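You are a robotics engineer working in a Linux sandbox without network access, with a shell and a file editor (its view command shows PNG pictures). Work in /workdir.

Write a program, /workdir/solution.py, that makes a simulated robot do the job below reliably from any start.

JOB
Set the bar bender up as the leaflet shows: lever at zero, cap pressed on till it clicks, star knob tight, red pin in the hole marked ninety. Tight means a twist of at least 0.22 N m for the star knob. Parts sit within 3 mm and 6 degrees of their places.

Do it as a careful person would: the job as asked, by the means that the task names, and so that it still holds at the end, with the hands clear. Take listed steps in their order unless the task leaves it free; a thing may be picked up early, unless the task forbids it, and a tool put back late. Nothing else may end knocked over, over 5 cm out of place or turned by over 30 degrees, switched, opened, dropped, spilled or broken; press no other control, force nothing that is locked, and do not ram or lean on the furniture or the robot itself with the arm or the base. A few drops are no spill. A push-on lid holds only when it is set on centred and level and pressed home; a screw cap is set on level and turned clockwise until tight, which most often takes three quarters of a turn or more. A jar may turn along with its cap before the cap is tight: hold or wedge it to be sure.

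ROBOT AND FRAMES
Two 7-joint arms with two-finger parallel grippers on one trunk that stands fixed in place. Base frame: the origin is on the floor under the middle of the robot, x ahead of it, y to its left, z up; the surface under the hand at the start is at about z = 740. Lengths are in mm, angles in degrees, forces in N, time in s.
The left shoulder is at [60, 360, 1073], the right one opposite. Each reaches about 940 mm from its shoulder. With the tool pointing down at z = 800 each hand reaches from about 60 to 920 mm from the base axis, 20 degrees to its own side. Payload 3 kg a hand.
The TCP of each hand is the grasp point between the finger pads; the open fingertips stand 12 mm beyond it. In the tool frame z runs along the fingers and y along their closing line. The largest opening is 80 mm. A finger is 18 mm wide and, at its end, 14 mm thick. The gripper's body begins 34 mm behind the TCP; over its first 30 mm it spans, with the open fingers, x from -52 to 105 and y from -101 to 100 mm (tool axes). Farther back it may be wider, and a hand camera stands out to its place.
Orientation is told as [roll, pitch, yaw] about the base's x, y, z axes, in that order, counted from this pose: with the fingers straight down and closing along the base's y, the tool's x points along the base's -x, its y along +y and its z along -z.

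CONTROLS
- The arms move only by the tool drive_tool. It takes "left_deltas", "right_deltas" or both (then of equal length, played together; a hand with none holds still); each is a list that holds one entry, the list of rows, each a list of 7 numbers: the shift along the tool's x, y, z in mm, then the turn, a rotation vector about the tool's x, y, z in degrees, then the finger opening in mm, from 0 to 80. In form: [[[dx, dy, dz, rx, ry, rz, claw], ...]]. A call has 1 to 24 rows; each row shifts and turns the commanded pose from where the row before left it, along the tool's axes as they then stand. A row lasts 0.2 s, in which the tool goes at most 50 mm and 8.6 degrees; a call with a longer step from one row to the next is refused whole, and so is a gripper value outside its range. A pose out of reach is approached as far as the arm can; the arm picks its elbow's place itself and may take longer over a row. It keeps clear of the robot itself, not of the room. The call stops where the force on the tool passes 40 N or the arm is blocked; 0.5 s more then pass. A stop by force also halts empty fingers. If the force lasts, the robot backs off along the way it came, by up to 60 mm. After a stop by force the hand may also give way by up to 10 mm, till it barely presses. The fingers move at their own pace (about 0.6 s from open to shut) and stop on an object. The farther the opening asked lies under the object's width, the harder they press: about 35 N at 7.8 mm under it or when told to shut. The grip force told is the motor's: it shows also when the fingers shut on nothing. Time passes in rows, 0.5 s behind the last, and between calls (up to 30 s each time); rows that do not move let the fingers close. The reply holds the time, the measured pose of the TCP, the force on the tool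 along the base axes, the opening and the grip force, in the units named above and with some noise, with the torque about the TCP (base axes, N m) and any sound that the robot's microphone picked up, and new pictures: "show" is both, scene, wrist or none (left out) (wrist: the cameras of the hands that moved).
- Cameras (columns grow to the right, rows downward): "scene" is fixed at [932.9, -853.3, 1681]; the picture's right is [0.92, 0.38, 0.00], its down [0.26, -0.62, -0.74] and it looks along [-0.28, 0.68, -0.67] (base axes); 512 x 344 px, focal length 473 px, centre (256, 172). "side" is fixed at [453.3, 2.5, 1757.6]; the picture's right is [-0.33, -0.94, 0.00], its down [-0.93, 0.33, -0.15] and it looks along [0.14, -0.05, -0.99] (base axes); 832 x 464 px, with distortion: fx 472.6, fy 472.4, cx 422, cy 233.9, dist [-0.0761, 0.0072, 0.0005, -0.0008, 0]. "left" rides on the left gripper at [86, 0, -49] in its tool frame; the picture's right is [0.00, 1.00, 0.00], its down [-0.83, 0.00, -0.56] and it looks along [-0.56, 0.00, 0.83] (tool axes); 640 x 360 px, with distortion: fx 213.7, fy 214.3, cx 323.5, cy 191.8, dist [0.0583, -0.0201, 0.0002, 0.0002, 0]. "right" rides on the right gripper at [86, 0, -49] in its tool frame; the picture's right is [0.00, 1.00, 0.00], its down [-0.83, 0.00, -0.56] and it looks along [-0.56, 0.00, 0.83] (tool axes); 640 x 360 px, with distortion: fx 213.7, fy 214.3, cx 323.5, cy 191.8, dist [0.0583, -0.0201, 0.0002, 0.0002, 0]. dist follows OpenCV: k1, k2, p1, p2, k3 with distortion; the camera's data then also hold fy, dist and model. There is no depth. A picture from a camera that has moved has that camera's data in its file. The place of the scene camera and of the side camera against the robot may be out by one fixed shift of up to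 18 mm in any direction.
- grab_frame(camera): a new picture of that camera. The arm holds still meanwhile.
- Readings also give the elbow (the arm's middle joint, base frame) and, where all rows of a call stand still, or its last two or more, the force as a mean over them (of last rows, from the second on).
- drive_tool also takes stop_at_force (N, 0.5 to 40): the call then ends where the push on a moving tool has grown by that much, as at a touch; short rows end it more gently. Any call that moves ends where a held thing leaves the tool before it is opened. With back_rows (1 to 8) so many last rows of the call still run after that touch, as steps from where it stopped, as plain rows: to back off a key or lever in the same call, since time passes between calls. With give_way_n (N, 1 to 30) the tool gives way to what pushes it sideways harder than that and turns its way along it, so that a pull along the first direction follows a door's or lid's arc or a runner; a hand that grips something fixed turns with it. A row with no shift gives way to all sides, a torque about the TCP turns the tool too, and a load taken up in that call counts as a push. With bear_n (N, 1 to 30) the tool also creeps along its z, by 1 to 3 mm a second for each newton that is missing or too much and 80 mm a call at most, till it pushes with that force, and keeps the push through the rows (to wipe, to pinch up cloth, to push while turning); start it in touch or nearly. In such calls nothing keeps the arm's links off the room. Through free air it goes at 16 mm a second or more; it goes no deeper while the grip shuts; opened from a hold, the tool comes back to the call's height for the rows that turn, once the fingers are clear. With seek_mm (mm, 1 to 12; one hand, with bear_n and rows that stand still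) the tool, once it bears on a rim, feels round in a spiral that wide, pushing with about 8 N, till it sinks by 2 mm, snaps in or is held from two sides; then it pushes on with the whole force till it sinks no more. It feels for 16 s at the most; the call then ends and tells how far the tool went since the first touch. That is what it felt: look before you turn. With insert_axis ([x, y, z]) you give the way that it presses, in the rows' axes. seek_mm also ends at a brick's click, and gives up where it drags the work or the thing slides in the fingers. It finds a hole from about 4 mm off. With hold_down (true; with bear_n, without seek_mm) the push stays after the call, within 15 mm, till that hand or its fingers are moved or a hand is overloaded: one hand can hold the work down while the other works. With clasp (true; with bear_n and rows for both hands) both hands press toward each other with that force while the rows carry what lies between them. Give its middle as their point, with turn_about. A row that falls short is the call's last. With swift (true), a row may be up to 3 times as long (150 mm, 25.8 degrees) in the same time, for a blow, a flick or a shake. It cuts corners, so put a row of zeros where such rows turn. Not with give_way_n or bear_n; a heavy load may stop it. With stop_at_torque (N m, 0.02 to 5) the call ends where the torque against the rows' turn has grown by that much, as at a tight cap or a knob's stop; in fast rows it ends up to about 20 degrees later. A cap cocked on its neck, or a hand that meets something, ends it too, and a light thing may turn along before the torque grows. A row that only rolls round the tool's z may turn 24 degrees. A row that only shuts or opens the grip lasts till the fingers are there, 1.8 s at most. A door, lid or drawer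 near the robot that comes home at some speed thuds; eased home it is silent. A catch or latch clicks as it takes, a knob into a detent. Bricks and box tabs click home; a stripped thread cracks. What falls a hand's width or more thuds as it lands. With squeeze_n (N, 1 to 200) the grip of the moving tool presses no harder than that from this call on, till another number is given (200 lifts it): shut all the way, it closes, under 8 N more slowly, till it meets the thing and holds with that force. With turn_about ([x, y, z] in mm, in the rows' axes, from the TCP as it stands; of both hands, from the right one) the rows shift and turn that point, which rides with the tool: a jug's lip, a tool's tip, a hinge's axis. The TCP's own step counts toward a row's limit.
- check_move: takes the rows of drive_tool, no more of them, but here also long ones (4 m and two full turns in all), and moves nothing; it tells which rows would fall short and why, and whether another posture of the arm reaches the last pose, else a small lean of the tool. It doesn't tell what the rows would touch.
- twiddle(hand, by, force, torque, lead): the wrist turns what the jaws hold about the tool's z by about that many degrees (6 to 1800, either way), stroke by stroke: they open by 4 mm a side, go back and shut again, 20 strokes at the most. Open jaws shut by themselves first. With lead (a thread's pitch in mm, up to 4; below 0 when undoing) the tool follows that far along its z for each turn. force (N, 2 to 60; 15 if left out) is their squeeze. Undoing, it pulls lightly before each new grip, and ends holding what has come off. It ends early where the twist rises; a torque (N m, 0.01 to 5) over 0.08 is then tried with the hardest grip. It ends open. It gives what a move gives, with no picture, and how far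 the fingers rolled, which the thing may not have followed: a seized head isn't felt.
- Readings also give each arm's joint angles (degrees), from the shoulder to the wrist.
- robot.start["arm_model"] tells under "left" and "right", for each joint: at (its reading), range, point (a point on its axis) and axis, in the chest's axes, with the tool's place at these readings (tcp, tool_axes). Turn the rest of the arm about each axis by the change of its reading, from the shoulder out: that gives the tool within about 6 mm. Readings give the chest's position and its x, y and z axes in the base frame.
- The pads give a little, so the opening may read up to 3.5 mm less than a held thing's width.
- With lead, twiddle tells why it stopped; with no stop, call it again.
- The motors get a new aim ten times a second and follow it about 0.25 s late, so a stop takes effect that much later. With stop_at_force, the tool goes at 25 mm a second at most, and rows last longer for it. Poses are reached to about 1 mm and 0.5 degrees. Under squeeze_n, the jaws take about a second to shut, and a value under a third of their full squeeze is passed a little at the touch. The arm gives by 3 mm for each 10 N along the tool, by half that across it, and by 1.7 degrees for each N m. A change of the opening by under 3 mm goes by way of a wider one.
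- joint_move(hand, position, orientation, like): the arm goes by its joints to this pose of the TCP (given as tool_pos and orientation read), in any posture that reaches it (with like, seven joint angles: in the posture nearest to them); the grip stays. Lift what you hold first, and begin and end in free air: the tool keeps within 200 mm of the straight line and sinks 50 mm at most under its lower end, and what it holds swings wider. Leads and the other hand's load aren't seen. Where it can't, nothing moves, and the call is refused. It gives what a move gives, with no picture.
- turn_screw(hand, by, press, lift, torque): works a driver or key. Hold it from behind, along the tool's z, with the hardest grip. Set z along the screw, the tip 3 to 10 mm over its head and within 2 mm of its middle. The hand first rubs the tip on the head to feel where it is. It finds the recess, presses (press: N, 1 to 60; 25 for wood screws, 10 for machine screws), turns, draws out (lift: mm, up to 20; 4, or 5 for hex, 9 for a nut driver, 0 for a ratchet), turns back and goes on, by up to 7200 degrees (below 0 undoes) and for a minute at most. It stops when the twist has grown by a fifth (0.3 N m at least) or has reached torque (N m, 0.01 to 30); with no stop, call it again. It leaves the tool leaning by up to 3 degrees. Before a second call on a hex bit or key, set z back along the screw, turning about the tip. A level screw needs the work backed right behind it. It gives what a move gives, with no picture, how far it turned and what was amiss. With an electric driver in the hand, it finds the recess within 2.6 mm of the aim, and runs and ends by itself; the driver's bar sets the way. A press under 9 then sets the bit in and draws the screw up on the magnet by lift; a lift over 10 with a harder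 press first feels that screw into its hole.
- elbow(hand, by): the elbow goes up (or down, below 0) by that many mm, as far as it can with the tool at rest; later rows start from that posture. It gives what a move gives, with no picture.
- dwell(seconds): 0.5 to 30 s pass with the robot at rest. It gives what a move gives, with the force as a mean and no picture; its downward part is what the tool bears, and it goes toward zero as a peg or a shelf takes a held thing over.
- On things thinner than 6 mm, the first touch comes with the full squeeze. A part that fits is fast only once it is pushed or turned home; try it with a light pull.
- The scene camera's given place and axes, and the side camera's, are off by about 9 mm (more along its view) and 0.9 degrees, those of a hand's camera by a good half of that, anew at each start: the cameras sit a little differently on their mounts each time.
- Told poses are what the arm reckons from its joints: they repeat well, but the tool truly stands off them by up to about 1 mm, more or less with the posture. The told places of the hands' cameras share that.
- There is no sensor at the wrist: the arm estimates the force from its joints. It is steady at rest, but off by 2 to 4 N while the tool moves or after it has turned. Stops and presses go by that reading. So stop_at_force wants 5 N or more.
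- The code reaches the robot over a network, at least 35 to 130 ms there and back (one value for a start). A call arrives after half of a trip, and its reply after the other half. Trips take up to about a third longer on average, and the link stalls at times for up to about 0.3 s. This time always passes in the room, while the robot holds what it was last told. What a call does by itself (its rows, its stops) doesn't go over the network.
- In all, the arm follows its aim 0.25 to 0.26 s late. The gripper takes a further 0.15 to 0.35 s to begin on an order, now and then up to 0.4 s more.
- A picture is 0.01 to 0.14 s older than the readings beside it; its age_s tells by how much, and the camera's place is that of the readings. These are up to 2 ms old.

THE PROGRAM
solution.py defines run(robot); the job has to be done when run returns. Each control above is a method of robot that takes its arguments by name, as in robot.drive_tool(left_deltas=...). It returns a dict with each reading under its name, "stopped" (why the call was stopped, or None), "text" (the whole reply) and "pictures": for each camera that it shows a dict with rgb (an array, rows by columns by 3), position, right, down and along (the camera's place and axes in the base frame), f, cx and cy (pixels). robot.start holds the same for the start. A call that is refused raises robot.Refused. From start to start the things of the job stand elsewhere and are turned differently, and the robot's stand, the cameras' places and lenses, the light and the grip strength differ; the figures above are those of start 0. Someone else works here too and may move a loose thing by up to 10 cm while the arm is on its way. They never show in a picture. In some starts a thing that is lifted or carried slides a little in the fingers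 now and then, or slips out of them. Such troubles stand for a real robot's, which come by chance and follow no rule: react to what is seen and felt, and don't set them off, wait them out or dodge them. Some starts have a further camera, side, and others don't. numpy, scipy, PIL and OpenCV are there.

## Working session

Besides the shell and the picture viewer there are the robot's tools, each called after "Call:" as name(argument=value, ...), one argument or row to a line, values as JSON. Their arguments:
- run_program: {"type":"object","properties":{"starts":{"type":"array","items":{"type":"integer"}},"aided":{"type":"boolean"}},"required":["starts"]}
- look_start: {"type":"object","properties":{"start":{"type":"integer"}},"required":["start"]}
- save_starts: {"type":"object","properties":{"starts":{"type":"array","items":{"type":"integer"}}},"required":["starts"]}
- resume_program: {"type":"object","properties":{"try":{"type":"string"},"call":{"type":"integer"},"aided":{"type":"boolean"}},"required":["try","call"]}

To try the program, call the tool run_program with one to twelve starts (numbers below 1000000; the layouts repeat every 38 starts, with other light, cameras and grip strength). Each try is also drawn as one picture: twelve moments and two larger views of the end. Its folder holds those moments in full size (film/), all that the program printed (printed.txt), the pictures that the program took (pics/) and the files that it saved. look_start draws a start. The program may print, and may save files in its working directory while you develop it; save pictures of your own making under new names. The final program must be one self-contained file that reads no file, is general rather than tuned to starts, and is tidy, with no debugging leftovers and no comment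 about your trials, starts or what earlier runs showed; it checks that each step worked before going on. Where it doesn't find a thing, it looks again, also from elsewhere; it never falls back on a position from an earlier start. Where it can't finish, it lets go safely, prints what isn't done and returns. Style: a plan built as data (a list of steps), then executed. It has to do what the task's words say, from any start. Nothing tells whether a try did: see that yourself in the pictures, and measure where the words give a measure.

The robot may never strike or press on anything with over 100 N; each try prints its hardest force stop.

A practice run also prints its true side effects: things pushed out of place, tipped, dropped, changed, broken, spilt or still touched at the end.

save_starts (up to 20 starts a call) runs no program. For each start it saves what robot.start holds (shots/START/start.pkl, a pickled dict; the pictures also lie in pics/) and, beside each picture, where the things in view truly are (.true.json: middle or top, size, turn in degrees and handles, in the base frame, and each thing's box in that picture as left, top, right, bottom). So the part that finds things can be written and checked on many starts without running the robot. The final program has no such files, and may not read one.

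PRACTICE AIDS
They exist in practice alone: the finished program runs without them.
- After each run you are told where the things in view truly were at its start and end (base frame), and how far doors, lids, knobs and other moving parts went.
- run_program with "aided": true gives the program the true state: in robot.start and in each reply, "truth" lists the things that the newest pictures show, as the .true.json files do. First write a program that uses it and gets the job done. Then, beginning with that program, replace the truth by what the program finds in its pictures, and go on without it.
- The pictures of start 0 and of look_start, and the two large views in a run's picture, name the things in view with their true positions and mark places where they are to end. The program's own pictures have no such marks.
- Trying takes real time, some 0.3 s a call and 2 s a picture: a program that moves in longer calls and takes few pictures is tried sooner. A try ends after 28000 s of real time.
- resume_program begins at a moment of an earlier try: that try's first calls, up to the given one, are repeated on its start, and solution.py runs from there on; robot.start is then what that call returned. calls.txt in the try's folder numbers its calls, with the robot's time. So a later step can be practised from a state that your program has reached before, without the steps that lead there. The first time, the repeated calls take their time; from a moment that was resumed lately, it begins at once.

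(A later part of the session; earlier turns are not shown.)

```bash
cd /workdir; ls; ls runs; wc -l src/*.py dev/*.py; cat src/10_geometry.py src/20_things.py
```

```text
build.sh
dev
pics
runs
shots
solution.py
src
start0
summ.py
v
002_start1
003_start0
004_start0
005_start3
  221 src/10_geometry.py
  122 src/20_things.py
  304 src/30_vision.py
  133 src/40_arm.py
  186 src/50_bench.py
  213 src/60_job.py
   76 dev/ba0.py
   18 dev/ba1.py
   31 dev/ba2.py
   36 dev/base.py
   31 dev/cam.py
   13 dev/e1.py
   21 dev/e2.py
   29 dev/e3.py
   48 dev/hooks.py
   14 dev/hs.py
   33 dev/sol.py
   14 dev/t1.py
   44 dev/t2.py
   24 dev/t3.py
    9 dev/t4.py
 1620 total
"""Sets up the bar bender as its leaflet shows.

The hand cameras are calibrated on the base plate. Every part is found by fitting a 3-D model
to the pictures, measured again in the fingers, lowered into its place and checked there.
Lengths are in mm and angles in degrees; poses are 4 x 4 matrices.
"""
import copy
import itertools
from dataclasses import dataclass
from functools import cached_property, lru_cache
from typing import Callable

import cv2
import numpy as np
from scipy.ndimage import gaussian_filter1d
from scipy.spatial import ConvexHull
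from scipy.spatial.transform import Rotation

inv = np.linalg.inv
norm = np.linalg.norm
X, Y, Z = np.eye(3)


class Setback(Exception):
    """A step did not work out."""


# ---------------------------------------------------------------- poses

def unit(v):
    return v / np.maximum(norm(v, axis=-1, keepdims=True), 1e-9)


def pose_of(rotation, position):
    pose = np.eye(4)
    pose[:3, :3], pose[:3, 3] = rotation, position
    return pose


def shift(x=0.0, y=0.0, z=0.0):
    return pose_of(np.eye(3), (x, y, z))


def turn(x=0.0, y=0.0, z=0.0):
    """The pose that turns by this rotation vector."""
    return pose_of(cv2.Rodrigues(np.radians([x, y, z], dtype=float))[0], 0)


def apply(pose, points):
    return np.asarray(points, float) @ pose[:3, :3].T + pose[:3, 3]


def rotation_vector(pose):
    return Rotation.from_matrix(pose[:3, :3]).as_rotvec(degrees=True)


def yaw_of(pose):
    return np.degrees(np.arctan2(pose[1, 0], pose[0, 0]))


def level(pose):
    return shift(*pose[:3, 3]) @ turn(z=yaw_of(pose))


def angle_between(a, b):
    return np.degrees(np.arccos(np.clip(unit(a) @ unit(b), -1, 1)))


def nudged(pose, step):
    """The pose shifted by step[:3] and turned in place by step[3:], both in the outer axes."""
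    return pose_of(turn(*step[3:])[:3, :3] @ pose[:3, :3], pose[:3, 3] + step[:3])


def step_between(a, b):
    return np.r_[b[:3, 3] - a[:3, 3], rotation_vector(b @ inv(a))]


# ---------------------------------------------------------------- shapes

def circle(radius, x=0.0, y=0.0, corners=40):
    angles = np.arange(corners) * 2 * np.pi / corners
    return np.c_[x + radius * np.cos(angles), y + radius * np.sin(angles)]


def rectangle(length, width, x=0.0, y=0.0):
    return np.array([(1, 1), (-1, 1), (-1, -1), (1, -1)]) * (length / 2, width / 2) + (x, y)


def at_height(outline, z):
    return np.c_[outline, np.full(len(outline), float(z))]


class Solid:
    """An outline drawn up from `low` to `high`, with its lower and upper edges rounded off by `bevels`."""

    def __init__(self, outline, low, high, colour=None, bevels=(0, 0), place=np.eye(4)):
        outline = np.asarray(outline, float)
        inward = unit(outline.mean(0) - outline)
        rings = []
        for z, bevel, way in ((low, bevels[0], -1), (high, bevels[1], 1)):
            for angle in np.radians((0, 30, 60, 90) if bevel else (0,))[::way]:
                rings.append(at_height(outline + inward * bevel * (1 - np.cos(angle)),
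                                       z - way * bevel * (1 - np.sin(angle))))
        self.rings, self.axis = apply(place, rings), place[:3, 2]
        self.corners = self.rings.reshape(-1, 3)
        self.planes = np.unique(ConvexHull(self.corners).equations.round(3), axis=0)
        self.colour = colour

    def lines(self):
        """Yields the edges as: start, end, and the normals of the two faces that meet there."""
        ahead = np.roll(self.rings, -1, 1)
        sides = unit(np.cross((ahead - self.rings)[:-1], np.diff(self.rings, axis=0)))
        top = np.broadcast_to(self.axis, sides[:1].shape)
        faces = np.concatenate([-top, sides, top])
        for k, ring in enumerate(self.rings):
            yield from zip(ring, ahead[k], faces[k], faces[k + 1])
        for k, side in enumerate(sides):
            yield from zip(self.rings[k], self.rings[k + 1], np.roll(side, 1, 0), side)

    def surface(self, spacing):
        """Points strewn over the surface, with their normals."""
        ends = [np.broadcast_to(ring.mean(0), ring.shape)[None] for ring in self.rings[[0, -1]]]
        rings = np.concatenate([ends[0], self.rings, ends[1]])
        ahead = np.roll(rings, -1, 1)
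        triangles = np.concatenate([np.stack([rings[:-1], ahead[:-1], ahead[1:]], 2),
                                    np.stack([rings[:-1], ahead[1:], rings[1:]], 2)]).reshape(-1, 3, 3)
        normals = np.cross(triangles[:, 1] - triangles[:, 0], triangles[:, 2] - triangles[:, 0])
        area = np.cumsum(norm(normals, axis=1)) / 2
        chosen = np.searchsorted(area, np.arange(spacing ** 2 / 2, area[-1], spacing ** 2))
        mix = np.random.default_rng(0).dirichlet((1, 1, 1), len(chosen))
        return np.einsum("ij,ijk->ik", mix, triangles[chosen]), unit(normals[chosen])

    def hides(self, points, eye):
        """Which of the points lie behind or inside this solid, seen from the eye."""
        start = points @ self.planes[:, :3].T + self.planes[:, 3] - 0.1
        slope = (eye - points) @ self.planes[:, :3].T
        crossing = -start / np.where(np.abs(slope) < 1e-9, 1e-9, slope)
        return np.where(slope < 0, crossing, 0).max(1) < np.where(slope >= 0, crossing, 1).min(1)


@dataclass
class Mark:
    """A label or the mouth of a hole on a level face of a shape's first solid, which looks up or down."""
    outline: np.ndarray
    z: float
    colour: str = None
    facing: int = 1

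    def lines(self):
        ring = at_height(self.outline, self.z)
        for start, end in zip(ring, np.roll(ring, -1, 0)):
            yield start, end, self.facing * Z, self.facing * Z

    def covers(self, points):
        low, high = self.outline.min(0) - 1, self.outline.max(0) + 1
        return (np.abs(points[:, 2] - self.z) < 0.5) & ((points[:, :2] > low) & (points[:, :2] < high)).all(1)

    def surface(self, _spacing):
        rim = self.outline[::len(self.outline) // 4]
        return at_height((rim + self.outline.mean(0)) / 2, self.z), np.tile(self.facing * Z, (len(rim), 1))


def bore(radius, height, x=0.0, y=0.0, colour="shade"):
    mouth = circle(radius, x, y, 32)
    return [Mark(mouth, height, colour), Mark(mouth, 0, colour, -1)]


class Shape:
    """Solids and marks, sampled into the edge points and coloured points that a camera may see."""

    def __init__(self, solids, marks=(), spacing=2.5):
        self.solids = solids
        self.corners = np.vstack([solid.corners for solid in solids])
        shown = [(index, solid) for index, solid in enumerate(solids) if solid.colour]
        edges, spots = [], []
        for owner, source in shown + [(0, mark) for mark in marks]:
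            for start, end, one, other in source.lines():
                count = max(1, round(norm(end - start) / spacing))
                sharp = isinstance(source, Mark) or one @ other < 0.5
                edges += [[*(start + (end - start) * (k + 0.5) / count), *(end - start) / count,
                           *one, *other, sharp, owner] for k in range(count)]
            if source.colour:
                points, normals = source.surface(1.6 * spacing)
                covers = [mark.covers(points) for mark in marks if mark is not source]
                mirrors = (np.abs(normals[:, 2]) < 0.9) & (source.colour in ("steel", "brass"))
                bare = ~np.any([mirrors, *covers], 0)
                spots += [[*point, *normal, COLOURS.index(source.colour), owner]
                          for point, normal in zip(points[bare], normals[bare])]
        self.edges, self.spots = np.array(edges), np.array(spots)

    def _unhidden(self, rows, pose, view):
        eye = apply(inv(pose), view.eye)
        seen = view.shows(apply(pose, rows[:, :3]))
        for index, solid in enumerate(self.solids):
            others = rows[:, -1] != index
            seen[others] &= ~solid.hides(rows[others, :3], eye)
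        return rows[seen]

    def seen_edges(self, pose, view):
        """Middles and spans, in the shape's own frame, of the bits of edge that the view shows."""
        sight = unit(apply(inv(pose), view.eye) - self.edges[:, :3])
        one, other = ((sight * self.edges[:, k:k + 3]).sum(1) for k in (6, 9))
        outline = (one > 0) != (other > 0)
        crease = (self.edges[:, 12] > 0) & (np.minimum(one, other) > 0.15)
        edges = self._unhidden(self.edges[outline | crease], pose, view)
        return edges[:, :3], edges[:, 3:6]

    def seen_spots(self, pose, view):
        """The points that the view shows, their colours, and which share they are of those facing it."""
        sight = unit(apply(inv(pose), view.eye) - self.spots[:, :3])
        facing = self.spots[(sight * self.spots[:, 3:6]).sum(1) > 0.3]
        spots = self._unhidden(facing, pose, view)
        return spots[:, :3], spots[:, 6].astype(int), len(spots) / max(1, len(facing))


def box(x, y, z, colour=None, place=np.eye(4)):
    """A solid that spans the three ranges."""
    outline = rectangle(abs(x[1] - x[0]), abs(y[1] - y[0]), np.mean(x), np.mean(y))
    return Solid(outline, *z, colour, place=place)


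# ---------------------------------------------------------------- the things of the job

COLOURS = ("red", "blue", "black", "white", "grey", "steel", "yellow", "brass", "brown", "shade", "wood")
TABLE_Z = 740.0
PLATE_THICKNESS = 16.0
HOLE_90 = (66.9, 20.7)

PLATE = Shape(
    [box((-95, 115), (-135, 115), (-PLATE_THICKNESS, 0), "grey"),
     Solid(circle(7.7, corners=16), 0, 44.5), Solid(circle(4, corners=12), 44.5, 58),
     *(Solid(circle(4, x, -43.1, 12), 0, 22) for x in (-46.2, -70.2)),
     *(Solid(circle(7.5, x, y, 8), 0, 5) for x in (-81, 101) for y in (-121, 101))],
    [*(Mark(rectangle(15.3, 26.2, x, y), 0.4, "white") for x, y in ((89.25, 27.3), (82.35, -43.7), (43.85, 82.4))),
     *(Mark(rectangle(15.3, 16, x, -115.1), 0.4, "yellow") for x in (-22, 22)),
     *(Mark(circle(5.1, x, y, 16), 0, "shade") for x, y in (HOLE_90, (61.8, -32.8), (32.8, 61.9))),
     Mark(rectangle(16.2, 75.4, -70.1, 40.1), 0.4, "white")],
    spacing=5)

LEVER = Shape(
    [Solid([(-22, -12), (-12, -22), (62, -22), (85, -10), (85, 10), (62, 22), (-12, 22), (-22, 12)], 0, 10, "black"),
     box((70, 160), (-10, 10), (0, 10), "black"),
     Solid(circle(12), 151, 235, "red", (2, 4), shift(z=12) @ turn(y=90)),
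     Solid(circle(5, 46.5, 0, 20), 10, 45, "steel", (0, 0.8))],
    bore(8.3, 10, colour=None), spacing=4)
ROLLER = Shape([Solid(circle(18, corners=48), 0, 26, "brass", (1, 1))], bore(5.4, 26))
ROLL = Shape([Solid(circle(25, corners=56), 0, 26, "steel", (1.2, 1.2))], bore(8.3, 26), spacing=3)
WASHER = Shape([Solid(circle(16), 0, 9, "white")], bore(8.3, 9, colour=None), spacing=2)
CAP = Shape([Solid(circle(10.8), 0, 14.8, "yellow", (0, 1.2))], spacing=1.5)
STAR = circle(19.7 - 1.7 * np.cos(6 * np.arange(72) * np.pi / 36), corners=72)
KNOB = Shape([Solid(STAR, 16, 28, "black", (1.5, 1.5)), Solid(circle(11.8, corners=32), 0, 16, "black")])
BLOCK = Shape([box((-14, 14), (-24, 24), (0, 36), "blue")], bore(4.4, 36, 0, 12) + bore(4.4, 36, 0, -12), spacing=3)
PIN = Shape([Solid(circle(10.5), 29, 56, "red", (3.6, 4)), Solid(circle(4.6, corners=20), 0, 29, "steel")], spacing=2)
HOLDER = Shape([box((-25, 25), (-25, 25), (0, 30), "brown")], bore(5.5, 30)[:1], spacing=4)
LEAFLET_LEAN = turn(y=-63)
LEAFLET = Shape([box((0, 297), (-210, 210), (-0.4, 0), "grey", LEAFLET_LEAN)], spacing=12)


@dataclass
class Fixture:
    """A large thing that stays where it is, with the patches of colour that tell it from above."""
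    name: str
    shape: Shape
    pattern: list
    yaws: range
    middle: tuple = (0, 0)
    flips: tuple = (0,)


BASE = Fixture("base plate", PLATE,
               [("grey", rectangle(200, 240, 10, -10)), *(("grey", rectangle(20, 230, x, -10)) for x in (-85, 105)),
                *(("grey", rectangle(190, 20, 10, y)) for y in (-125, 105)),
                *(("wood", rectangle(14, 230, x, -10)) for x in (-108, 128)),
                *(("wood", rectangle(190, 14, 10, y)) for y in (-150, 130))],
               range(-90, 90, 4), (10, -10), (0, 180))
SHEET = Fixture("leaflet", LEAFLET,
                [*(("grey", rectangle(40, 130, 24, y)) for y in (-135, 0, 135)), ("wood", rectangle(14, 410, -10)),
                 *(("wood", rectangle(20, 22, 8, y)) for y in (-232, 232))], range(-45, 46, 3))


@dataclass
class Rest:
    """A way to lie on the table, and a spot of the thing, of this colour and radius, that shows then."""
    pose: np.ndarray
    cue: tuple
    colour: str
    size: float
    yaws: range = range(1)
    slide: tuple = ()


@dataclass(eq=False)
class Thing:
    """A loose thing. A part of the bender also tells how it is held and where it belongs."""
    name: str
    shape: Shape
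    rests: list
    pinch: tuple = None      # where the middle of the pads goes
    grips: tuple = ()        # the hand's yaws against the part, each with the width between the pads
    seat: np.ndarray = None  # its pose on the plate
    alike: range = range(1)  # turns that leave it the same
    entry: float = 0.0       # height over its seat at which the close fit begins
    leans: tuple = (0, 10, -10, 20, -20, 30, 40)


UPRIGHT = np.eye(4)
ROUND = range(0, 360, 10)


def grips(yaws, width):
    return tuple((yaw, width) for yaw in yaws)


BENDING_LEVER = Thing(
    "bending lever", LEVER, [Rest(UPRIGHT, (193, 0, 14), "red", 12, range(0, 360, 4), tuple(range(-40, 41, 8)))],
    (100, 0, 9), grips([180], 20), turn(z=-90), entry=44.5, leans=(0, 8, -8, 15))
COUNTER_ROLLER = Thing(
    "counter roller", ROLLER, [Rest(UPRIGHT, (0, 0, 26), "shade", 5)],
    (0, 0, 16), grips(ROUND, 36), shift(0, -46.5, 10), ROUND, entry=35)
RETAINING_CAP = Thing(
    "retaining cap", CAP, [Rest(UPRIGHT, (0, 0, 8), "yellow", 11)],
    (0, 0, 12), grips(ROUND, 22), shift(0, -46.5, 36), ROUND, entry=9)
FORMING_ROLL = Thing(
    "forming roll", ROLL, [Rest(UPRIGHT, (0, 0, 26), "shade", 8)],
    (0, 0, 17), grips(ROUND, 50), shift(z=10), ROUND, entry=34.5)
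NYLON_WASHER = Thing(
    "nylon washer", WASHER, [Rest(UPRIGHT, (0, 0, 7), "white", 16)],
    (0, 0, 9), grips(ROUND, 32), shift(z=36), ROUND, entry=8.5)
STAR_KNOB = Thing(
    "star knob", KNOB, [Rest(UPRIGHT, (0, 0, 21), "black", 16, range(0, 60, 10))],
    (0, 0, 22), grips(range(30, 360, 60), 40), shift(z=45), ROUND, entry=13, leans=(0,))
STOP_BLOCK = Thing(
    "stop block", BLOCK, [Rest(UPRIGHT, (0, 0, 20), "blue", 16, range(0, 180, 10))],
    (0, 0, 27), grips((90, 270), 28) + grips((0, 180), 48), shift(-58.2, -43.1) @ turn(z=90), range(0, 360, 180),
    entry=22)
ANGLE_PIN = Thing(
    "angle pin", PIN, [Rest(UPRIGHT, (0, 0, 43), "red", 11)],
    (0, 0, 44), grips(ROUND, 22), shift(*HOLE_90, -PLATE_THICKNESS), ROUND, entry=16)
PIN_BLOCK = Thing("pin block", HOLDER, [Rest(UPRIGHT, (0, 0, 30), "shade", 5, range(0, 90, 10))])
THINGS = (BENDING_LEVER, STOP_BLOCK, PIN_BLOCK, FORMING_ROLL, COUNTER_ROLLER, STAR_KNOB, NYLON_WASHER,
          RETAINING_CAP, ANGLE_PIN)
```

```bash
cd /workdir; cat src/30_vision.py
```

```text
# ---------------------------------------------------------------- pictures

CAMERA_MOUNT = shift(86, 0, -49) @ turn(y=-34.22) @ turn(z=90)


def finger_solids(opening, spare=0.0):
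    """Both fingers in the tool frame: the pad, the slanted neck and the root of each."""
    solids = []
    for side in (0, 180):
        place = turn(z=side) @ shift(y=opening / 2) @ pose_of(np.c_[Y, Z, X], 0)
        solids += [Solid(rectangle(14 + 2 * spare, 18 + 2 * spare, 7, 3), -9 - spare, 9 + spare, place=place),
                   Solid([(8 - spare, -6), (13 - spare, -34), (27 + spare, -34), (27 + spare, -20), (14 + spare, -2)],
                         -10.5 - spare, 10.5 + spare, place=place)]
    return solids


def ramp(value, zero, one):
    return np.clip((value - zero) / (one - zero), 0, 1)


class View:
    """A hand camera's picture, placed by the tool's pose and the camera's mount."""

    def __init__(self, picture, tool, mount, opening):
        self.focal = np.array([picture["f"], picture.get("fy", picture["f"])])
        self.centre = np.array([picture["cx"], picture["cy"]])
        self.distortion = np.array(picture.get("dist", np.zeros(5)), float)
        self.rgb = np.asarray(picture["rgb"], np.float32)
        self.size = np.array(self.rgb.shape[1::-1])
        red, green, blue = np.log(self.rgb + 20).transpose(2, 0, 1)
        self.tones = np.dstack([(red + 2 * green + blue) / 4, 1.5 * (red - green), blue - green])
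        self.tool, self.mount = tool, mount
        self.fingers = finger_solids(opening, spare=1.5)

    def seen_from(self, frame):
        """The same picture with its place told in another frame."""
        other = copy.copy(self)
        other.tool = inv(frame) @ self.tool
        return other

    @property
    def eye(self):
        return apply(self.tool, self.mount[:3, 3])

    @cached_property
    def colours(self):
        """How much each pixel has of each of COLOURS, judged against the wood; last, if it is free of the fingers."""
        red, green, blue = np.log(cv2.GaussianBlur(self.rgb, (0, 0), 0.8) + 8).transpose(2, 0, 1)
        light, warm, cold = green, red - green, blue - green
        wood = (np.abs(warm - 0.2) < 0.15) & (np.abs(cold + 0.5) < 0.23)
        if wood.sum() > 2000:
            light, warm, cold = (plane - np.median(plane[wood]) for plane in (light, warm, cold))
        else:
            light, warm, cold = light - np.median(light), warm - 0.2, cold + 0.42
        neutral = ramp(cold, 0.12, 0.24) * ramp(warm, 0.0, -0.08) * ramp(warm, -0.38, -0.3)
        planes = {
            "red": ramp(warm, 0.2, 0.45),
            "blue": ramp(warm, -0.26, -0.36),
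            "black": ramp(light, -0.25, -0.6) * ramp(cold, 0.05, 0.2) * ramp(warm, 0.15, 0) * ramp(warm, -0.4, -0.3),
            "white": neutral * ramp(light, -0.6, 0),
            "grey": neutral * ramp(light, -1.0, -0.6),
            "steel": neutral * ramp(light, -0.9, -0.5),
            "yellow": ramp(cold, -0.1, -0.3) * ramp(light, -0.8, -0.4) * ramp(warm, 0.3, 0.2),
            "brass": np.maximum(ramp(cold, 0.1, -0.1) * ramp(warm, 0.3, 0.2), ramp(self.rgb[..., 0], 215, 240)),
            "brown": ramp(warm, 0, 0.05) * ramp(warm, 0.3, 0.2) * ramp(cold, -0.25, -0.15),
            "shade": ramp(light, -0.1, -0.8),
            "wood": ramp(cold, 0.22, 0.12) * ramp(warm, 0.3, 0.2),
        }
        free = np.ones(light.shape, np.float32)
        for finger in self.fingers:
            cv2.fillConvexPoly(free, cv2.convexHull(self.project(apply(self.tool, finger.corners)).astype(np.int32)), 0)
        return np.array([planes[name] * free for name in COLOURS] + [free], np.float16)

    def sample(self, points, colours):
        """How much of these colours lies at these points; nothing where they are out of sight."""
        pixels = self.project(points)
        column, row = np.moveaxis(np.clip(pixels.round(), 0, self.size - 1).astype(int), -1, 0)
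        return self.colours[colours, row, column].astype(np.float32) * self.frames(pixels)

    def fineness(self, points):
        """Pixels to the millimetre at these points."""
        return self.focal[0] / norm(points - self.eye, axis=-1)

    def project(self, points):
        camera = self.tool @ self.mount
        local = (points - camera[:3, 3]) @ camera[:3, :3]
        depth = np.maximum(local[..., 2], 1e-2)
        x, y = local[..., 0] / depth, local[..., 1] / depth
        k1, k2, p1, p2, k3 = self.distortion
        r2 = np.minimum(x * x + y * y, 3.5)
        gain = 1 + r2 * (k1 + r2 * (k2 + r2 * k3)) + 2 * np.clip(p1 * y + p2 * x, -0.1, 0.1)
        return np.stack([x * gain + p2 * r2, y * gain + p1 * r2], -1) * self.focal + self.centre

    def frames(self, pixels):
        return ((pixels > 3) & (pixels < self.size - 4)).all(-1)

    def shows(self, points):
        seen = self.frames(self.project(points))
        local = apply(inv(self.tool), points)
        for finger in self.fingers:
            seen &= ~finger.hides(local, self.mount[:3, 3])
        return seen

    def trace(self, middles, spans):
        """Pixels, normals and lengths that these bits of edge have in the picture."""
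        pixels = self.project(middles)
        along = (self.project(middles + 0.1 * spans) - pixels) * 10
        return pixels, unit(along[:, ::-1] * (1, -1)), norm(along, axis=1)

    def snap(self, pixels, normals, reach):
        """Offset and strength of the likeliest edge within reach along each normal."""
        offsets = np.arange(-reach - 3, reach + 3.1, 0.5)
        lines = pixels[:, None] + normals[:, None] * offsets[:, None]
        sideways = (normals[:, ::-1] * (1, -1))[:, None]
        profile = sum(cv2.remap(self.tones, (lines + k * sideways).astype(np.float32), None, cv2.INTER_LINEAR,
                                borderMode=cv2.BORDER_REPLICATE) for k in (-1, 0, 1)) / 3
        slope = 2 * norm(gaussian_filter1d(profile, 1.6, axis=1, order=1, mode="nearest"), axis=2)
        before, here, after = slope[:, 5:-7], slope[:, 6:-6], slope[:, 7:-5]
        peaks = offsets[6:-6] + 0.25 * (before - after) / np.minimum(before - 2 * here + after, -1e-9)
        strength = np.where((here >= before) & (here > after), here, 0)
        best = (np.sqrt(strength) * np.exp(-0.7 * (offsets[6:-6] / reach) ** 2)).argmax(1)
        rows = np.arange(len(pixels))
        return np.clip(peaks[rows, best], -reach - 1, reach + 1), strength[rows, best]


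# ---------------------------------------------------------------- fitting shapes to pictures

@dataclass
class Match:
    """Edge points of a shape paired with the edges found beside them in one view."""
    view: View
    points: np.ndarray
    found: np.ndarray
    normals: np.ndarray
    weights: np.ndarray

    def misses(self, pose):
        return ((self.view.project(apply(pose, self.points)) - self.found) * self.normals).sum(1)


def match_edges(shape, pose, view, reach):
    points, spans = shape.seen_edges(pose, view)
    if len(points) < 5:
        return None
    pixels, normals, lengths = view.trace(apply(pose, points), spans @ pose[:3, :3].T)
    offsets, strengths = view.snap(pixels, normals, reach)
    weights = ramp(strengths, 0.015, 0.09) * np.minimum(lengths / 3, 1)
    return Match(view, points, pixels + normals * offsets[:, None], normals, weights)


def robust_solve(misses, weights, start, leeway, scale):
    """The parameters with the least misses, where gross misses count little and `leeway` is their prior spread."""
    values = np.array(start, float)
    base = misses(values)
    slopes = np.array([(misses(values + step) - base) / 0.01 for step in 0.01 * np.eye(len(values))]).T
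    prior = np.diag((0.7 / np.maximum(leeway, 1e-4)) ** 2)
    change = np.zeros(len(values))
    for spread in scale * np.array([4, 2, 1.5, 1, 1, 1]):
        trust = weights / (1 + ((base + slopes @ change) / spread) ** 2) ** 2
        change = -np.linalg.solve(slopes.T * trust @ slopes + prior, slopes.T @ (trust * base) + prior @ values)
    return values + change


def fit(shape, pose, views, leeway, reaches=(5, 3, 2, 2)):
    """Moves the shape, by about `leeway` along and round x, y, z at most, till its edges lie on those seen."""
    step = np.zeros(6)
    for reach in reaches:
        matches = [m for m in (match_edges(shape, nudged(pose, step), view, reach) for view in views) if m]
        if not matches:
            break
        step = robust_solve(lambda s: np.concatenate([m.misses(nudged(pose, s)) for m in matches]),
                            np.concatenate([m.weights for m in matches]), step, leeway, 0.5 * reach)
    return nudged(pose, step)


def colour_score(amounts, colours):
    """The mean amount of the right colour, with every colour of the shape counted about alike."""
    weights = np.bincount(colours)[colours] ** -0.7
    return amounts @ weights / weights.sum()


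def rate(shape, pose, views):
    """From 0 to 1: how well the pictures bear out that the shape stands so."""
    scores, weights = [0.0], [1e-3]
    for view in views:
        points, spans = shape.seen_edges(pose, view)
        spots, colours, share = shape.seen_spots(pose, view)
        if len(points) < 5 or len(spots) < 3:
            continue
        pixels, normals, lengths = view.trace(apply(pose, points), spans @ pose[:3, :3].T)
        fineness = view.fineness(apply(pose, points))
        offsets, strengths = view.snap(pixels, normals, 2)
        support = ramp(strengths, 0.015, 0.06) * np.exp(-(offsets / (0.8 + 0.4 * fineness)) ** 2)
        colour = colour_score(view.sample(apply(pose, spots), colours), colours)
        scores.append(np.average(support, weights=lengths) * (0.2 + 0.8 * colour))
        weights.append(fineness.mean() * share ** 2)
    return np.average(scores, weights=weights)


# ---------------------------------------------------------------- finding things

ON_TABLE = (15, 15, 0.7, 0, 0, 10)


class Chart:
    """A grid over a part of the table."""

    def __init__(self, x=(300, 1100), y=(-720, 720), cell=3.0):
        grid = np.meshgrid(np.arange(*x, cell), np.arange(*y, cell), [0.0], indexing="ij")
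        self.points, self.cell = np.stack(grid, -1)[:, :, 0], cell
        self.wanted = np.ones(self.points.shape[:2], bool)

    def paint(self, views, colour, z):
        """How much of a colour the level plane at z has in each cell, and which cells were seen."""
        points = self.points + z * Z
        amount, seen = np.zeros((2, *self.wanted.shape), np.float32)
        for view in views:
            found, free = view.sample(points, np.array([COLOURS.index(colour), -1])[:, None, None])
            weight = view.fineness(points) ** 6
            amount += weight * found
            seen += weight * free
        return amount / np.maximum(seen, 1e-9), seen > 0

    def peaks(self, scores, apart, count):
        """The cells of the highest separate peaks."""
        size = 2 * int(apart / self.cell) + 1
        highest = scores >= cv2.dilate(scores, np.ones((size, size), np.uint8))
        cells = np.argwhere(highest & self.wanted & (scores > 0.02))
        return [tuple(cell) for cell in cells[np.argsort(-scores[tuple(cells.T)])[:count]]]


def best_views(views, point, count):
    showing = [view for view in views if view.sample(point, -1)]
    return sorted(showing, key=lambda view: -view.fineness(point))[:count]


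def best_of(rated):
    return max(rated, key=lambda entry: entry[0], default=(0.0, None))


def fit_nearby(shape, pose, view):
    """The best rating and pose that fits from several starts round a rough pose reach in one view."""
    found = []
    for x, y in itertools.product((0, -7, 7), repeat=2):
        fitted = fit(shape, shift(x, y) @ pose, [view], (15, 15, 8, 0.7, 0.7, 4), (7, 5, 3, 2))
        found.append((rate(shape, fitted, [view]) * shape.seen_spots(fitted, view)[2] ** 0.25, fitted))
    return best_of(found)


def find_fixture(fixture, view, z):
    """The rating and pose of a large thing, found by the pattern of colours that it makes on the table."""
    chart, half = Chart(cell=4), 64
    painted = {colour: chart.paint([view], colour, z) for colour in {colour for colour, _ in fixture.pattern}}
    scores = np.ones((len(fixture.yaws), *chart.wanted.shape), np.float32)
    for score, yaw in zip(scores, fixture.yaws):
        for colour, patch in fixture.pattern:
            kernel = np.zeros((2 * half + 1, 2 * half + 1), np.float32)
            cells = apply(turn(z=yaw), at_height(patch - fixture.middle, 0))[:, 1::-1] / chart.cell + half
            cv2.fillConvexPoly(kernel, cells.round().astype(np.int32), 1)
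            amount, seen = painted[colour]
            score *= 0.15 + 0.85 * cv2.filter2D(np.where(seen, amount, 0.6), -1, kernel / kernel.sum())
    found = []
    for cell, flip in itertools.product(chart.peaks(scores.max(0), 40, 2), fixture.flips):
        yaw = fixture.yaws[scores[(slice(None), *cell)].argmax()] + flip
        pose = shift(*chart.points[cell][:2], z) @ turn(z=yaw) @ inv(shift(*fixture.middle))
        found.append(fit_nearby(fixture.shape, pose, view))
    return best_of(found)


def guesses(shape, rest, views, chart, z):
    """Yields scored rough poses of a shape that rests in this way, from the spots of its telling colour."""
    cue = apply(rest.pose, rest.cue)
    amount, _ = chart.paint(views, rest.colour, z + cue[2])
    blur = 0.6 * rest.size / chart.cell
    spots = cv2.GaussianBlur(amount, (0, 0), blur) - cv2.GaussianBlur(amount, (0, 0), 2 * blur)
    reach = np.linspace(-0.6, 0.6, 7) * rest.size
    offsets = np.array(list(itertools.product(rest.slide or reach, reach, [0.0])))
    for cell in chart.peaks(spots, rest.size, 40):
        place = shift(*chart.points[cell][:2], z)
        options = []
        for view, yaw in itertools.product(best_views(views, apply(place, cue * Z), 2), rest.yaws):
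            pose = place @ turn(z=yaw) @ shift(*-cue[:2]) @ rest.pose
            points, colours, share = shape.seen_spots(pose, view)
            if share > 0.3:
                moves = apply(turn(z=yaw), offsets)
                scores = colour_score(view.sample(apply(pose, points) + moves[:, None], colours), colours)
                scores = scores * share ** 0.2 - 0.001 * norm(moves, axis=1)
                options.append((scores.max(), shift(*moves[scores.argmax()]) @ pose))
        yield best_of(options)


def find_shape(shape, rests, views, chart, z):
    """Ratings and poses of the likeliest sightings of a shape that rests at height z."""
    found = []
    for rest in rests:
        rough = sorted(guesses(shape, rest, views, chart, z), key=lambda guess: -guess[0])
        for score, pose in rough[:12]:
            if score > 0.3:
                near = best_views(views, apply(pose, rest.cue), 3)
                pose = fit(shape, pose, near, ON_TABLE, (6, 4, 3, 2))
                found.append((rate(shape, pose, near), pose))
    return found
```

```bash
cd /workdir; cat src/40_arm.py src/50_bench.py
```

```text
# ---------------------------------------------------------------- the arms

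FINGERS_DOWN = turn(y=180)
FINGERTIP = 12.0
WIDE_OPEN = 80.0
FULL_STRETCH = 719.0
SMALLEST_SHIFT = 0.05


def tool_pose(position, yaw=0.0, lean=0.0):
    """Fingers down, turned by `yaw`; a positive lean raises the camera's side and points the fingers away from it."""
    return shift(*position) @ turn(z=yaw) @ turn(y=-lean) @ FINGERS_DOWN


class Link:
    """Calls the robot and keeps its newest readings."""

    def __init__(self, robot):
        self.robot = robot
        self.readings = dict(robot.start)

    def call(self, control, **arguments):
        try:
            reply = getattr(self.robot, control)(**arguments)
        except self.robot.Refused as refusal:
            raise Setback(f"{control} was refused: {refusal}") from refusal
        self.readings.update(reply)
        return reply


class Arm:
    """One arm with its gripper and camera. Its poses are the told ones plus the calibrated offset."""

    def __init__(self, link, side):
        self.link, self.side = link, side
        self.outward = 1 if side == "left" else -1
        start = link.robot.start
        chest = pose_of(np.transpose(start["chest axes"]), start["chest position"])
        self.shoulder = apply(chest, start["arm_model"][side]["point"][0])
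        self.mount, self.offset = CAMERA_MOUNT, np.zeros(3)
        self.aim, self.claw = self.pose, WIDE_OPEN
        self.hold = None

    def reading(self, name):
        return np.array(self.link.readings[f"{self.side}_{name}"], float)

    @property
    def pose(self):
        rotation = Rotation.from_euler("xyz", self.reading("orientation"), degrees=True).as_matrix()
        return pose_of(rotation, self.reading("tool_pos") + self.offset) @ FINGERS_DOWN

    @property
    def opening(self):
        return float(self.reading("gripper_width"))

    def posture(self, pose):
        """For a pose of the tool: the wrist's place, the reach to spare, and the last joint's angle off its middle."""
        outward = unit((pose[:3, 3] - 207 * pose[:3, 2] - self.shoulder) * (1, 1, 0))
        forearm = unit(outward - 0.25 * Z)
        ahead = unit(forearm - pose[:3, 2] * (forearm @ pose[:3, 2]))
        wrist = pose[:3, 3] - 207 * pose[:3, 2] - 88 * ahead
        roll = np.degrees(np.arctan2(-ahead @ pose[:3, 1], -ahead @ pose[:3, 0])) + 45 * self.outward
        return wrist, FULL_STRETCH - norm(wrist - self.shoulder), (roll + 180) % 360 - 180

    def reaches(self, pose):
        _, spare, roll = self.posture(pose)
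        return spare > 4 and abs(roll) < 154

    def between(self, start, goal, shares):
        """Poses on the way from start to goal, turning the way round that the last joint allows."""
        swing = turn(*unit(np.cross(start[:3, 2], goal[:3, 2])) * angle_between(start[:3, 2], goal[:3, 2]))
        spin = yaw_of(inv(start) @ inv(swing) @ goal)
        spin += 360 * round((self.posture(start)[2] - self.posture(goal)[2] - spin) / 360)
        step = np.r_[goal[:3, 3] - start[:3, 3], rotation_vector(swing)]
        return [nudged(start, step * share) @ turn(z=spin * share) for share in shares]

    def track(self, start, goal, pace, ease=True):
        """The poses, one for each row, that lead to the goal at `pace` mm a row at most."""
        probe = self.between(start, goal, (0, 0.1))
        step = 10 * step_between(*probe)
        rows = max(norm(step[:3]) / pace, norm(step[3:]) / 7.5, 1)
        shares = np.linspace(0, 1, int(np.ceil(rows * (1.35 if ease else 1))) + 1)[1:]
        if ease:
            shares -= 0.33 * np.sin(2 * np.pi * shares) / (2 * np.pi)
        return self.between(start, goal, shares)

    def rows(self, poses):
        steps = [inv(before) @ after for before, after in zip([self.aim, *poses], poses)]
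        return [[*map(float, np.r_[step[:3, 3], rotation_vector(step)].round(4)), float(self.claw)] for step in steps]

    def drive(self, poses, **options):
        """Goes through the poses, a row for each, and returns the last reply."""
        for first in range(0, len(poses), 24):
            stretch = poses[first:first + 24]
            reply = self.link.call("drive_tool", **{f"{self.side}_deltas": [self.rows(stretch)]}, **options)
            self.aim = stretch[-1]
            miss = step_between(self.aim, self.pose)
            if reply["stopped"] or "bear_n" in options or norm(miss[:3]) > 12 or norm(miss[3:]) > 3:
                self.aim = self.pose
                break
        return reply

    def move(self, *goals, pace=45.0):
        """Moves through free air by way of the goals."""
        poses = [self.aim]
        for goal in goals:
            poses += self.track(poses[-1], goal, pace)
        reply = self.drive(poses[1:])
        miss = step_between(goals[-1], self.pose)
        if reply["stopped"] or norm(miss[:3]) > 3.5 or norm(miss[3:]) > 1.5:
            self.aim = self.pose
            raise Setback(f"the {self.side} hand fell short by {norm(miss[:3]):.0f} mm ({reply['stopped']})")

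    def pause(self, rows=1, **options):
        return self.drive([self.aim] * rows, **options)

    def set_claw(self, opening, **options):
        self.claw = float(np.clip(opening, 0, WIDE_OPEN))
        return self.pause(2, **options)

    def look(self):
        """A view from the hand's camera, taken once the arm has come to rest."""
        for _ in range(3):
            before = self.pose
            self.pause()
            if norm(step_between(before, self.pose)) < 0.35:
                break
        return self.view_of(self.link.call("grab_frame", camera=self.side))

    def view_of(self, reply):
        return View(reply["pictures"][self.side], self.pose, self.mount, self.opening)


# ---------------------------------------------------------------- the bench and the room on it

HAND_BODY = np.vstack([solid.surface(5)[0] for solid in (
    box((-22, 22), (-103, 103), (-60, -32)), box((-32, 32), (-105, 105), (-125, -60)),
    box((-54, -25), (-20, 20), (-85, -44)), box((72, 110), (-24, 24), (-85, -45)),
    box((25, 80), (-15, 15), (-100, -68)))])
BALL = unit(np.random.default_rng(0).normal(size=(300, 3)))
MARGINS = (0.5, 1.5, 3, 5, 8, 12, 20)


@lru_cache
def finger_points(opening):
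    return np.vstack([np.vstack([solid.surface(2.5)[0], solid.corners]) for solid in finger_solids(opening)])


def hand_points(arm, pose, opening):
    """Points on the fingers, the gripper and the wrist."""
    return np.vstack([apply(pose, finger_points(round(opening))), apply(pose, HAND_BODY),
                      arm.posture(pose)[0] + 75 * BALL])


class Relief:
    """How high things stand over each square millimetre of the table."""
    CORNER = np.array([150, -850])

    def __init__(self, floor, clouds):
        heights = np.full((1150, 1700), floor, np.float32)
        for cloud in sorted(clouds, key=lambda points: points[:, 2].max()):
            outline = cv2.convexHull((cloud[:, :2] - self.CORNER)[:, ::-1].round().astype(np.int32))
            cv2.fillConvexPoly(heights, outline, float(cloud[:, 2].max()))
        self.levels = [cv2.dilate(heights, cv2.getStructuringElement(cv2.MORPH_ELLIPSE, (2 * int(margin) + 1,) * 2))
                       for margin in MARGINS]

    def under(self, points, margin=MARGINS[0]):
        """The greatest height within `margin` of each point."""
        heights = self.levels[MARGINS.index(margin)]
        cells = np.clip((points[..., :2] - self.CORNER).round().astype(int), 0, np.array(heights.shape) - 1)
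        return heights[cells[..., 0], cells[..., 1]]

    def room(self, points):
        """How far the points could shift sideways before they met something; 0 if they do so already."""
        for margin in reversed(MARGINS):
            points = points[points[:, 2] < self.under(points, margin)]
            if not len(points):
                return margin
        return 0


class Bench:
    """What is known about the things on the table."""

    def __init__(self):
        self.plate = self.leaflet = None
        self.poses = {}
        self.fitted = []

    @property
    def floor(self):
        return self.plate[2, 3] - PLATE_THICKNESS

    def relief(self, without=None):
        placed = [(PLATE, self.plate)] + [(thing.shape, pose) for thing, pose in self.poses.items()
                                          if thing is not without]
        clouds = [apply(pose, solid.corners) for shape, pose in placed for solid in shape.solids]
        clouds += [apply(self.leaflet, at_height(rectangle(198 - front, 426, (198 + front) / 2), 2 * front + 10))
                   for front in range(-3, 133, 3)]
        return Relief(self.floor, clouds)

    def overlaps(self, thing, pose):
        """Whether the thing, standing so, would reach into another."""
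        points = apply(pose, thing.shape.solids[0].corners.mean(0)[None])
        return any(solid.holds(apply(inv(place), points)).any()
                   for other, place in self.poses.items() if other is not thing for solid in other.shape.solids)

    def find(self, thing, views, near=None, radius=150):
        """Looks for a thing in the views, near a point or anywhere, and notes its pose. Tells if it was seen."""
        chart = Chart() if near is None else Chart(*((value - radius, value + radius) for value in near[:2]), cell=2)
        chart.wanted = self.relief(thing).under(chart.points) < self.floor + 1
        rating, pose = best_of(find_shape(thing.shape, thing.rests, views, chart, self.floor))
        trace("find", thing.name, rating, pose)
        if rating > 0.4:
            self.poses[thing] = pose
        return rating > 0.4


# ---------------------------------------------------------------- choosing grasps and ways

@dataclass
class Hold:
    """A part in the fingers."""
    thing: Thing
    pose: np.ndarray  # in the tool's frame
    width: float


@dataclass
class Stance:
    """A pose of the tool, the opening that the fingers have room for there, and how awkward it is."""
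    pose: np.ndarray
    opening: float
    cost: float


@dataclass
class Transfer:
    """A way to take a part and to set it down at `goal`."""
    arm: Arm
    width: float
    take: Stance
    leave: Stance
    goal: np.ndarray
    cost: float


def stance(arm, relief, pose, width, gaps):
    """Judges a pose of the hand with the fingers one of `gaps` off a part; None if it can't be taken."""
    if not (arm.reaches(pose) and arm.reaches(shift(z=90) @ pose)):
        return None
    _, spare, roll = arm.posture(pose)
    strain = 2 * ramp(spare, 40, 4) + 2 * ramp(abs(roll), 125, 154) + abs(roll - 45 * arm.outward) / 200
    options = []
    for gap in gaps:
        opening = min(width + 2 * gap, WIDE_OPEN)
        room = relief.room(hand_points(arm, pose, opening))
        if room:
            options.append(Stance(pose, opening, strain + 12 / room + 2 * (gaps[0] / gap - 1)))
        if room == MARGINS[-1]:
            break
    return cheapest(options)


def cheapest(options):
    return min(filter(None, options), key=lambda option: option.cost, default=None)


def grasp_pose(thing, pose, yaw, lean):
    """The tool's pose for pinching a part that stands at `pose`, with the fingertips just clear of its support."""
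    tool = tool_pose(apply(pose, thing.pinch), yaw, lean) @ shift(z=-3)
    lowest = apply(tool, [(x, 0, FINGERTIP) for x in (-9, 9)])[:, 2].min()
    return shift(z=max(0, apply(pose, thing.shape.corners)[:, 2].min() + 1.5 - lowest)) @ tool


def best_transfer(arms, relief, thing, pose, goals):
    """The least awkward way to take a part from its pose to one of the goals, or None."""
    best = None
    for lean, arm in itertools.product(thing.leans, arms):
        if best and best.cost < abs(lean) / 8 + 1.2:
            continue
        leaves = {}
        for yaw, width in thing.grips:
            take = stance(arm, relief, grasp_pose(thing, pose, yaw_of(pose) + yaw, lean), width, (9, 6, 4, 2.5))
            for goal in goals if take else ():
                tool = goal @ inv(pose) @ take.pose
                key = (width, *(tool[:3] * (100, 100, 100, 1)).round().ravel())
                if key not in leaves:
                    leaves[key] = stance(arm, relief, tool, width, (4, 2.5))
                if leaves[key]:
                    swing = abs(arm.posture(take.pose)[2] - arm.posture(tool)[2])
                    cost = take.cost + leaves[key].cost + abs(lean) / 8 + swing / 200
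                    best = cheapest([best, Transfer(arm, width, take, leaves[key], goal, cost)])
    return best


def route(arm, relief, goal):
    """Waypoints to the goal on which the hand and its load pass clear of everything."""
    start = arm.aim
    load = apply(arm.hold.pose, arm.hold.thing.shape.edges[::5, :3]) if arm.hold else np.zeros((0, 3))

    def clear(a, b):
        count = int(norm(step_between(a, b) * (1, 1, 1, 3, 3, 3)) / 15) + 2
        return all(arm.posture(pose)[1] > 0 and
                   relief.room(np.vstack([hand_points(arm, pose, arm.opening), apply(pose, load)]) - 6 * Z) >= 8
                   for pose in arm.between(a, b, np.linspace(0, 1, count)))

    if not arm.hold and clear(start, goal):
        return [goal]
    lowest = max(start[2, 3], goal[2, 3])
    for rise, back in sorted(itertools.product(range(0, 200, 15), (0, 60, 130, 220)), key=lambda way: 3 * way[0] + way[1]):
        over_start, over_goal = (shift(z=lowest + rise - pose[2, 3]) @ pose for pose in (start, goal))
        detour = [shift(x=-back) @ pose for pose in arm.between(over_start, over_goal, (0.15, 0.85)) if back]
        high = [over_start, *detour, over_goal]
        if all(clear(a, b) for a, b in zip(high, high[1:])):
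            return [*high, goal]
    raise Setback(f"no clear way for the {arm.side} hand")
```

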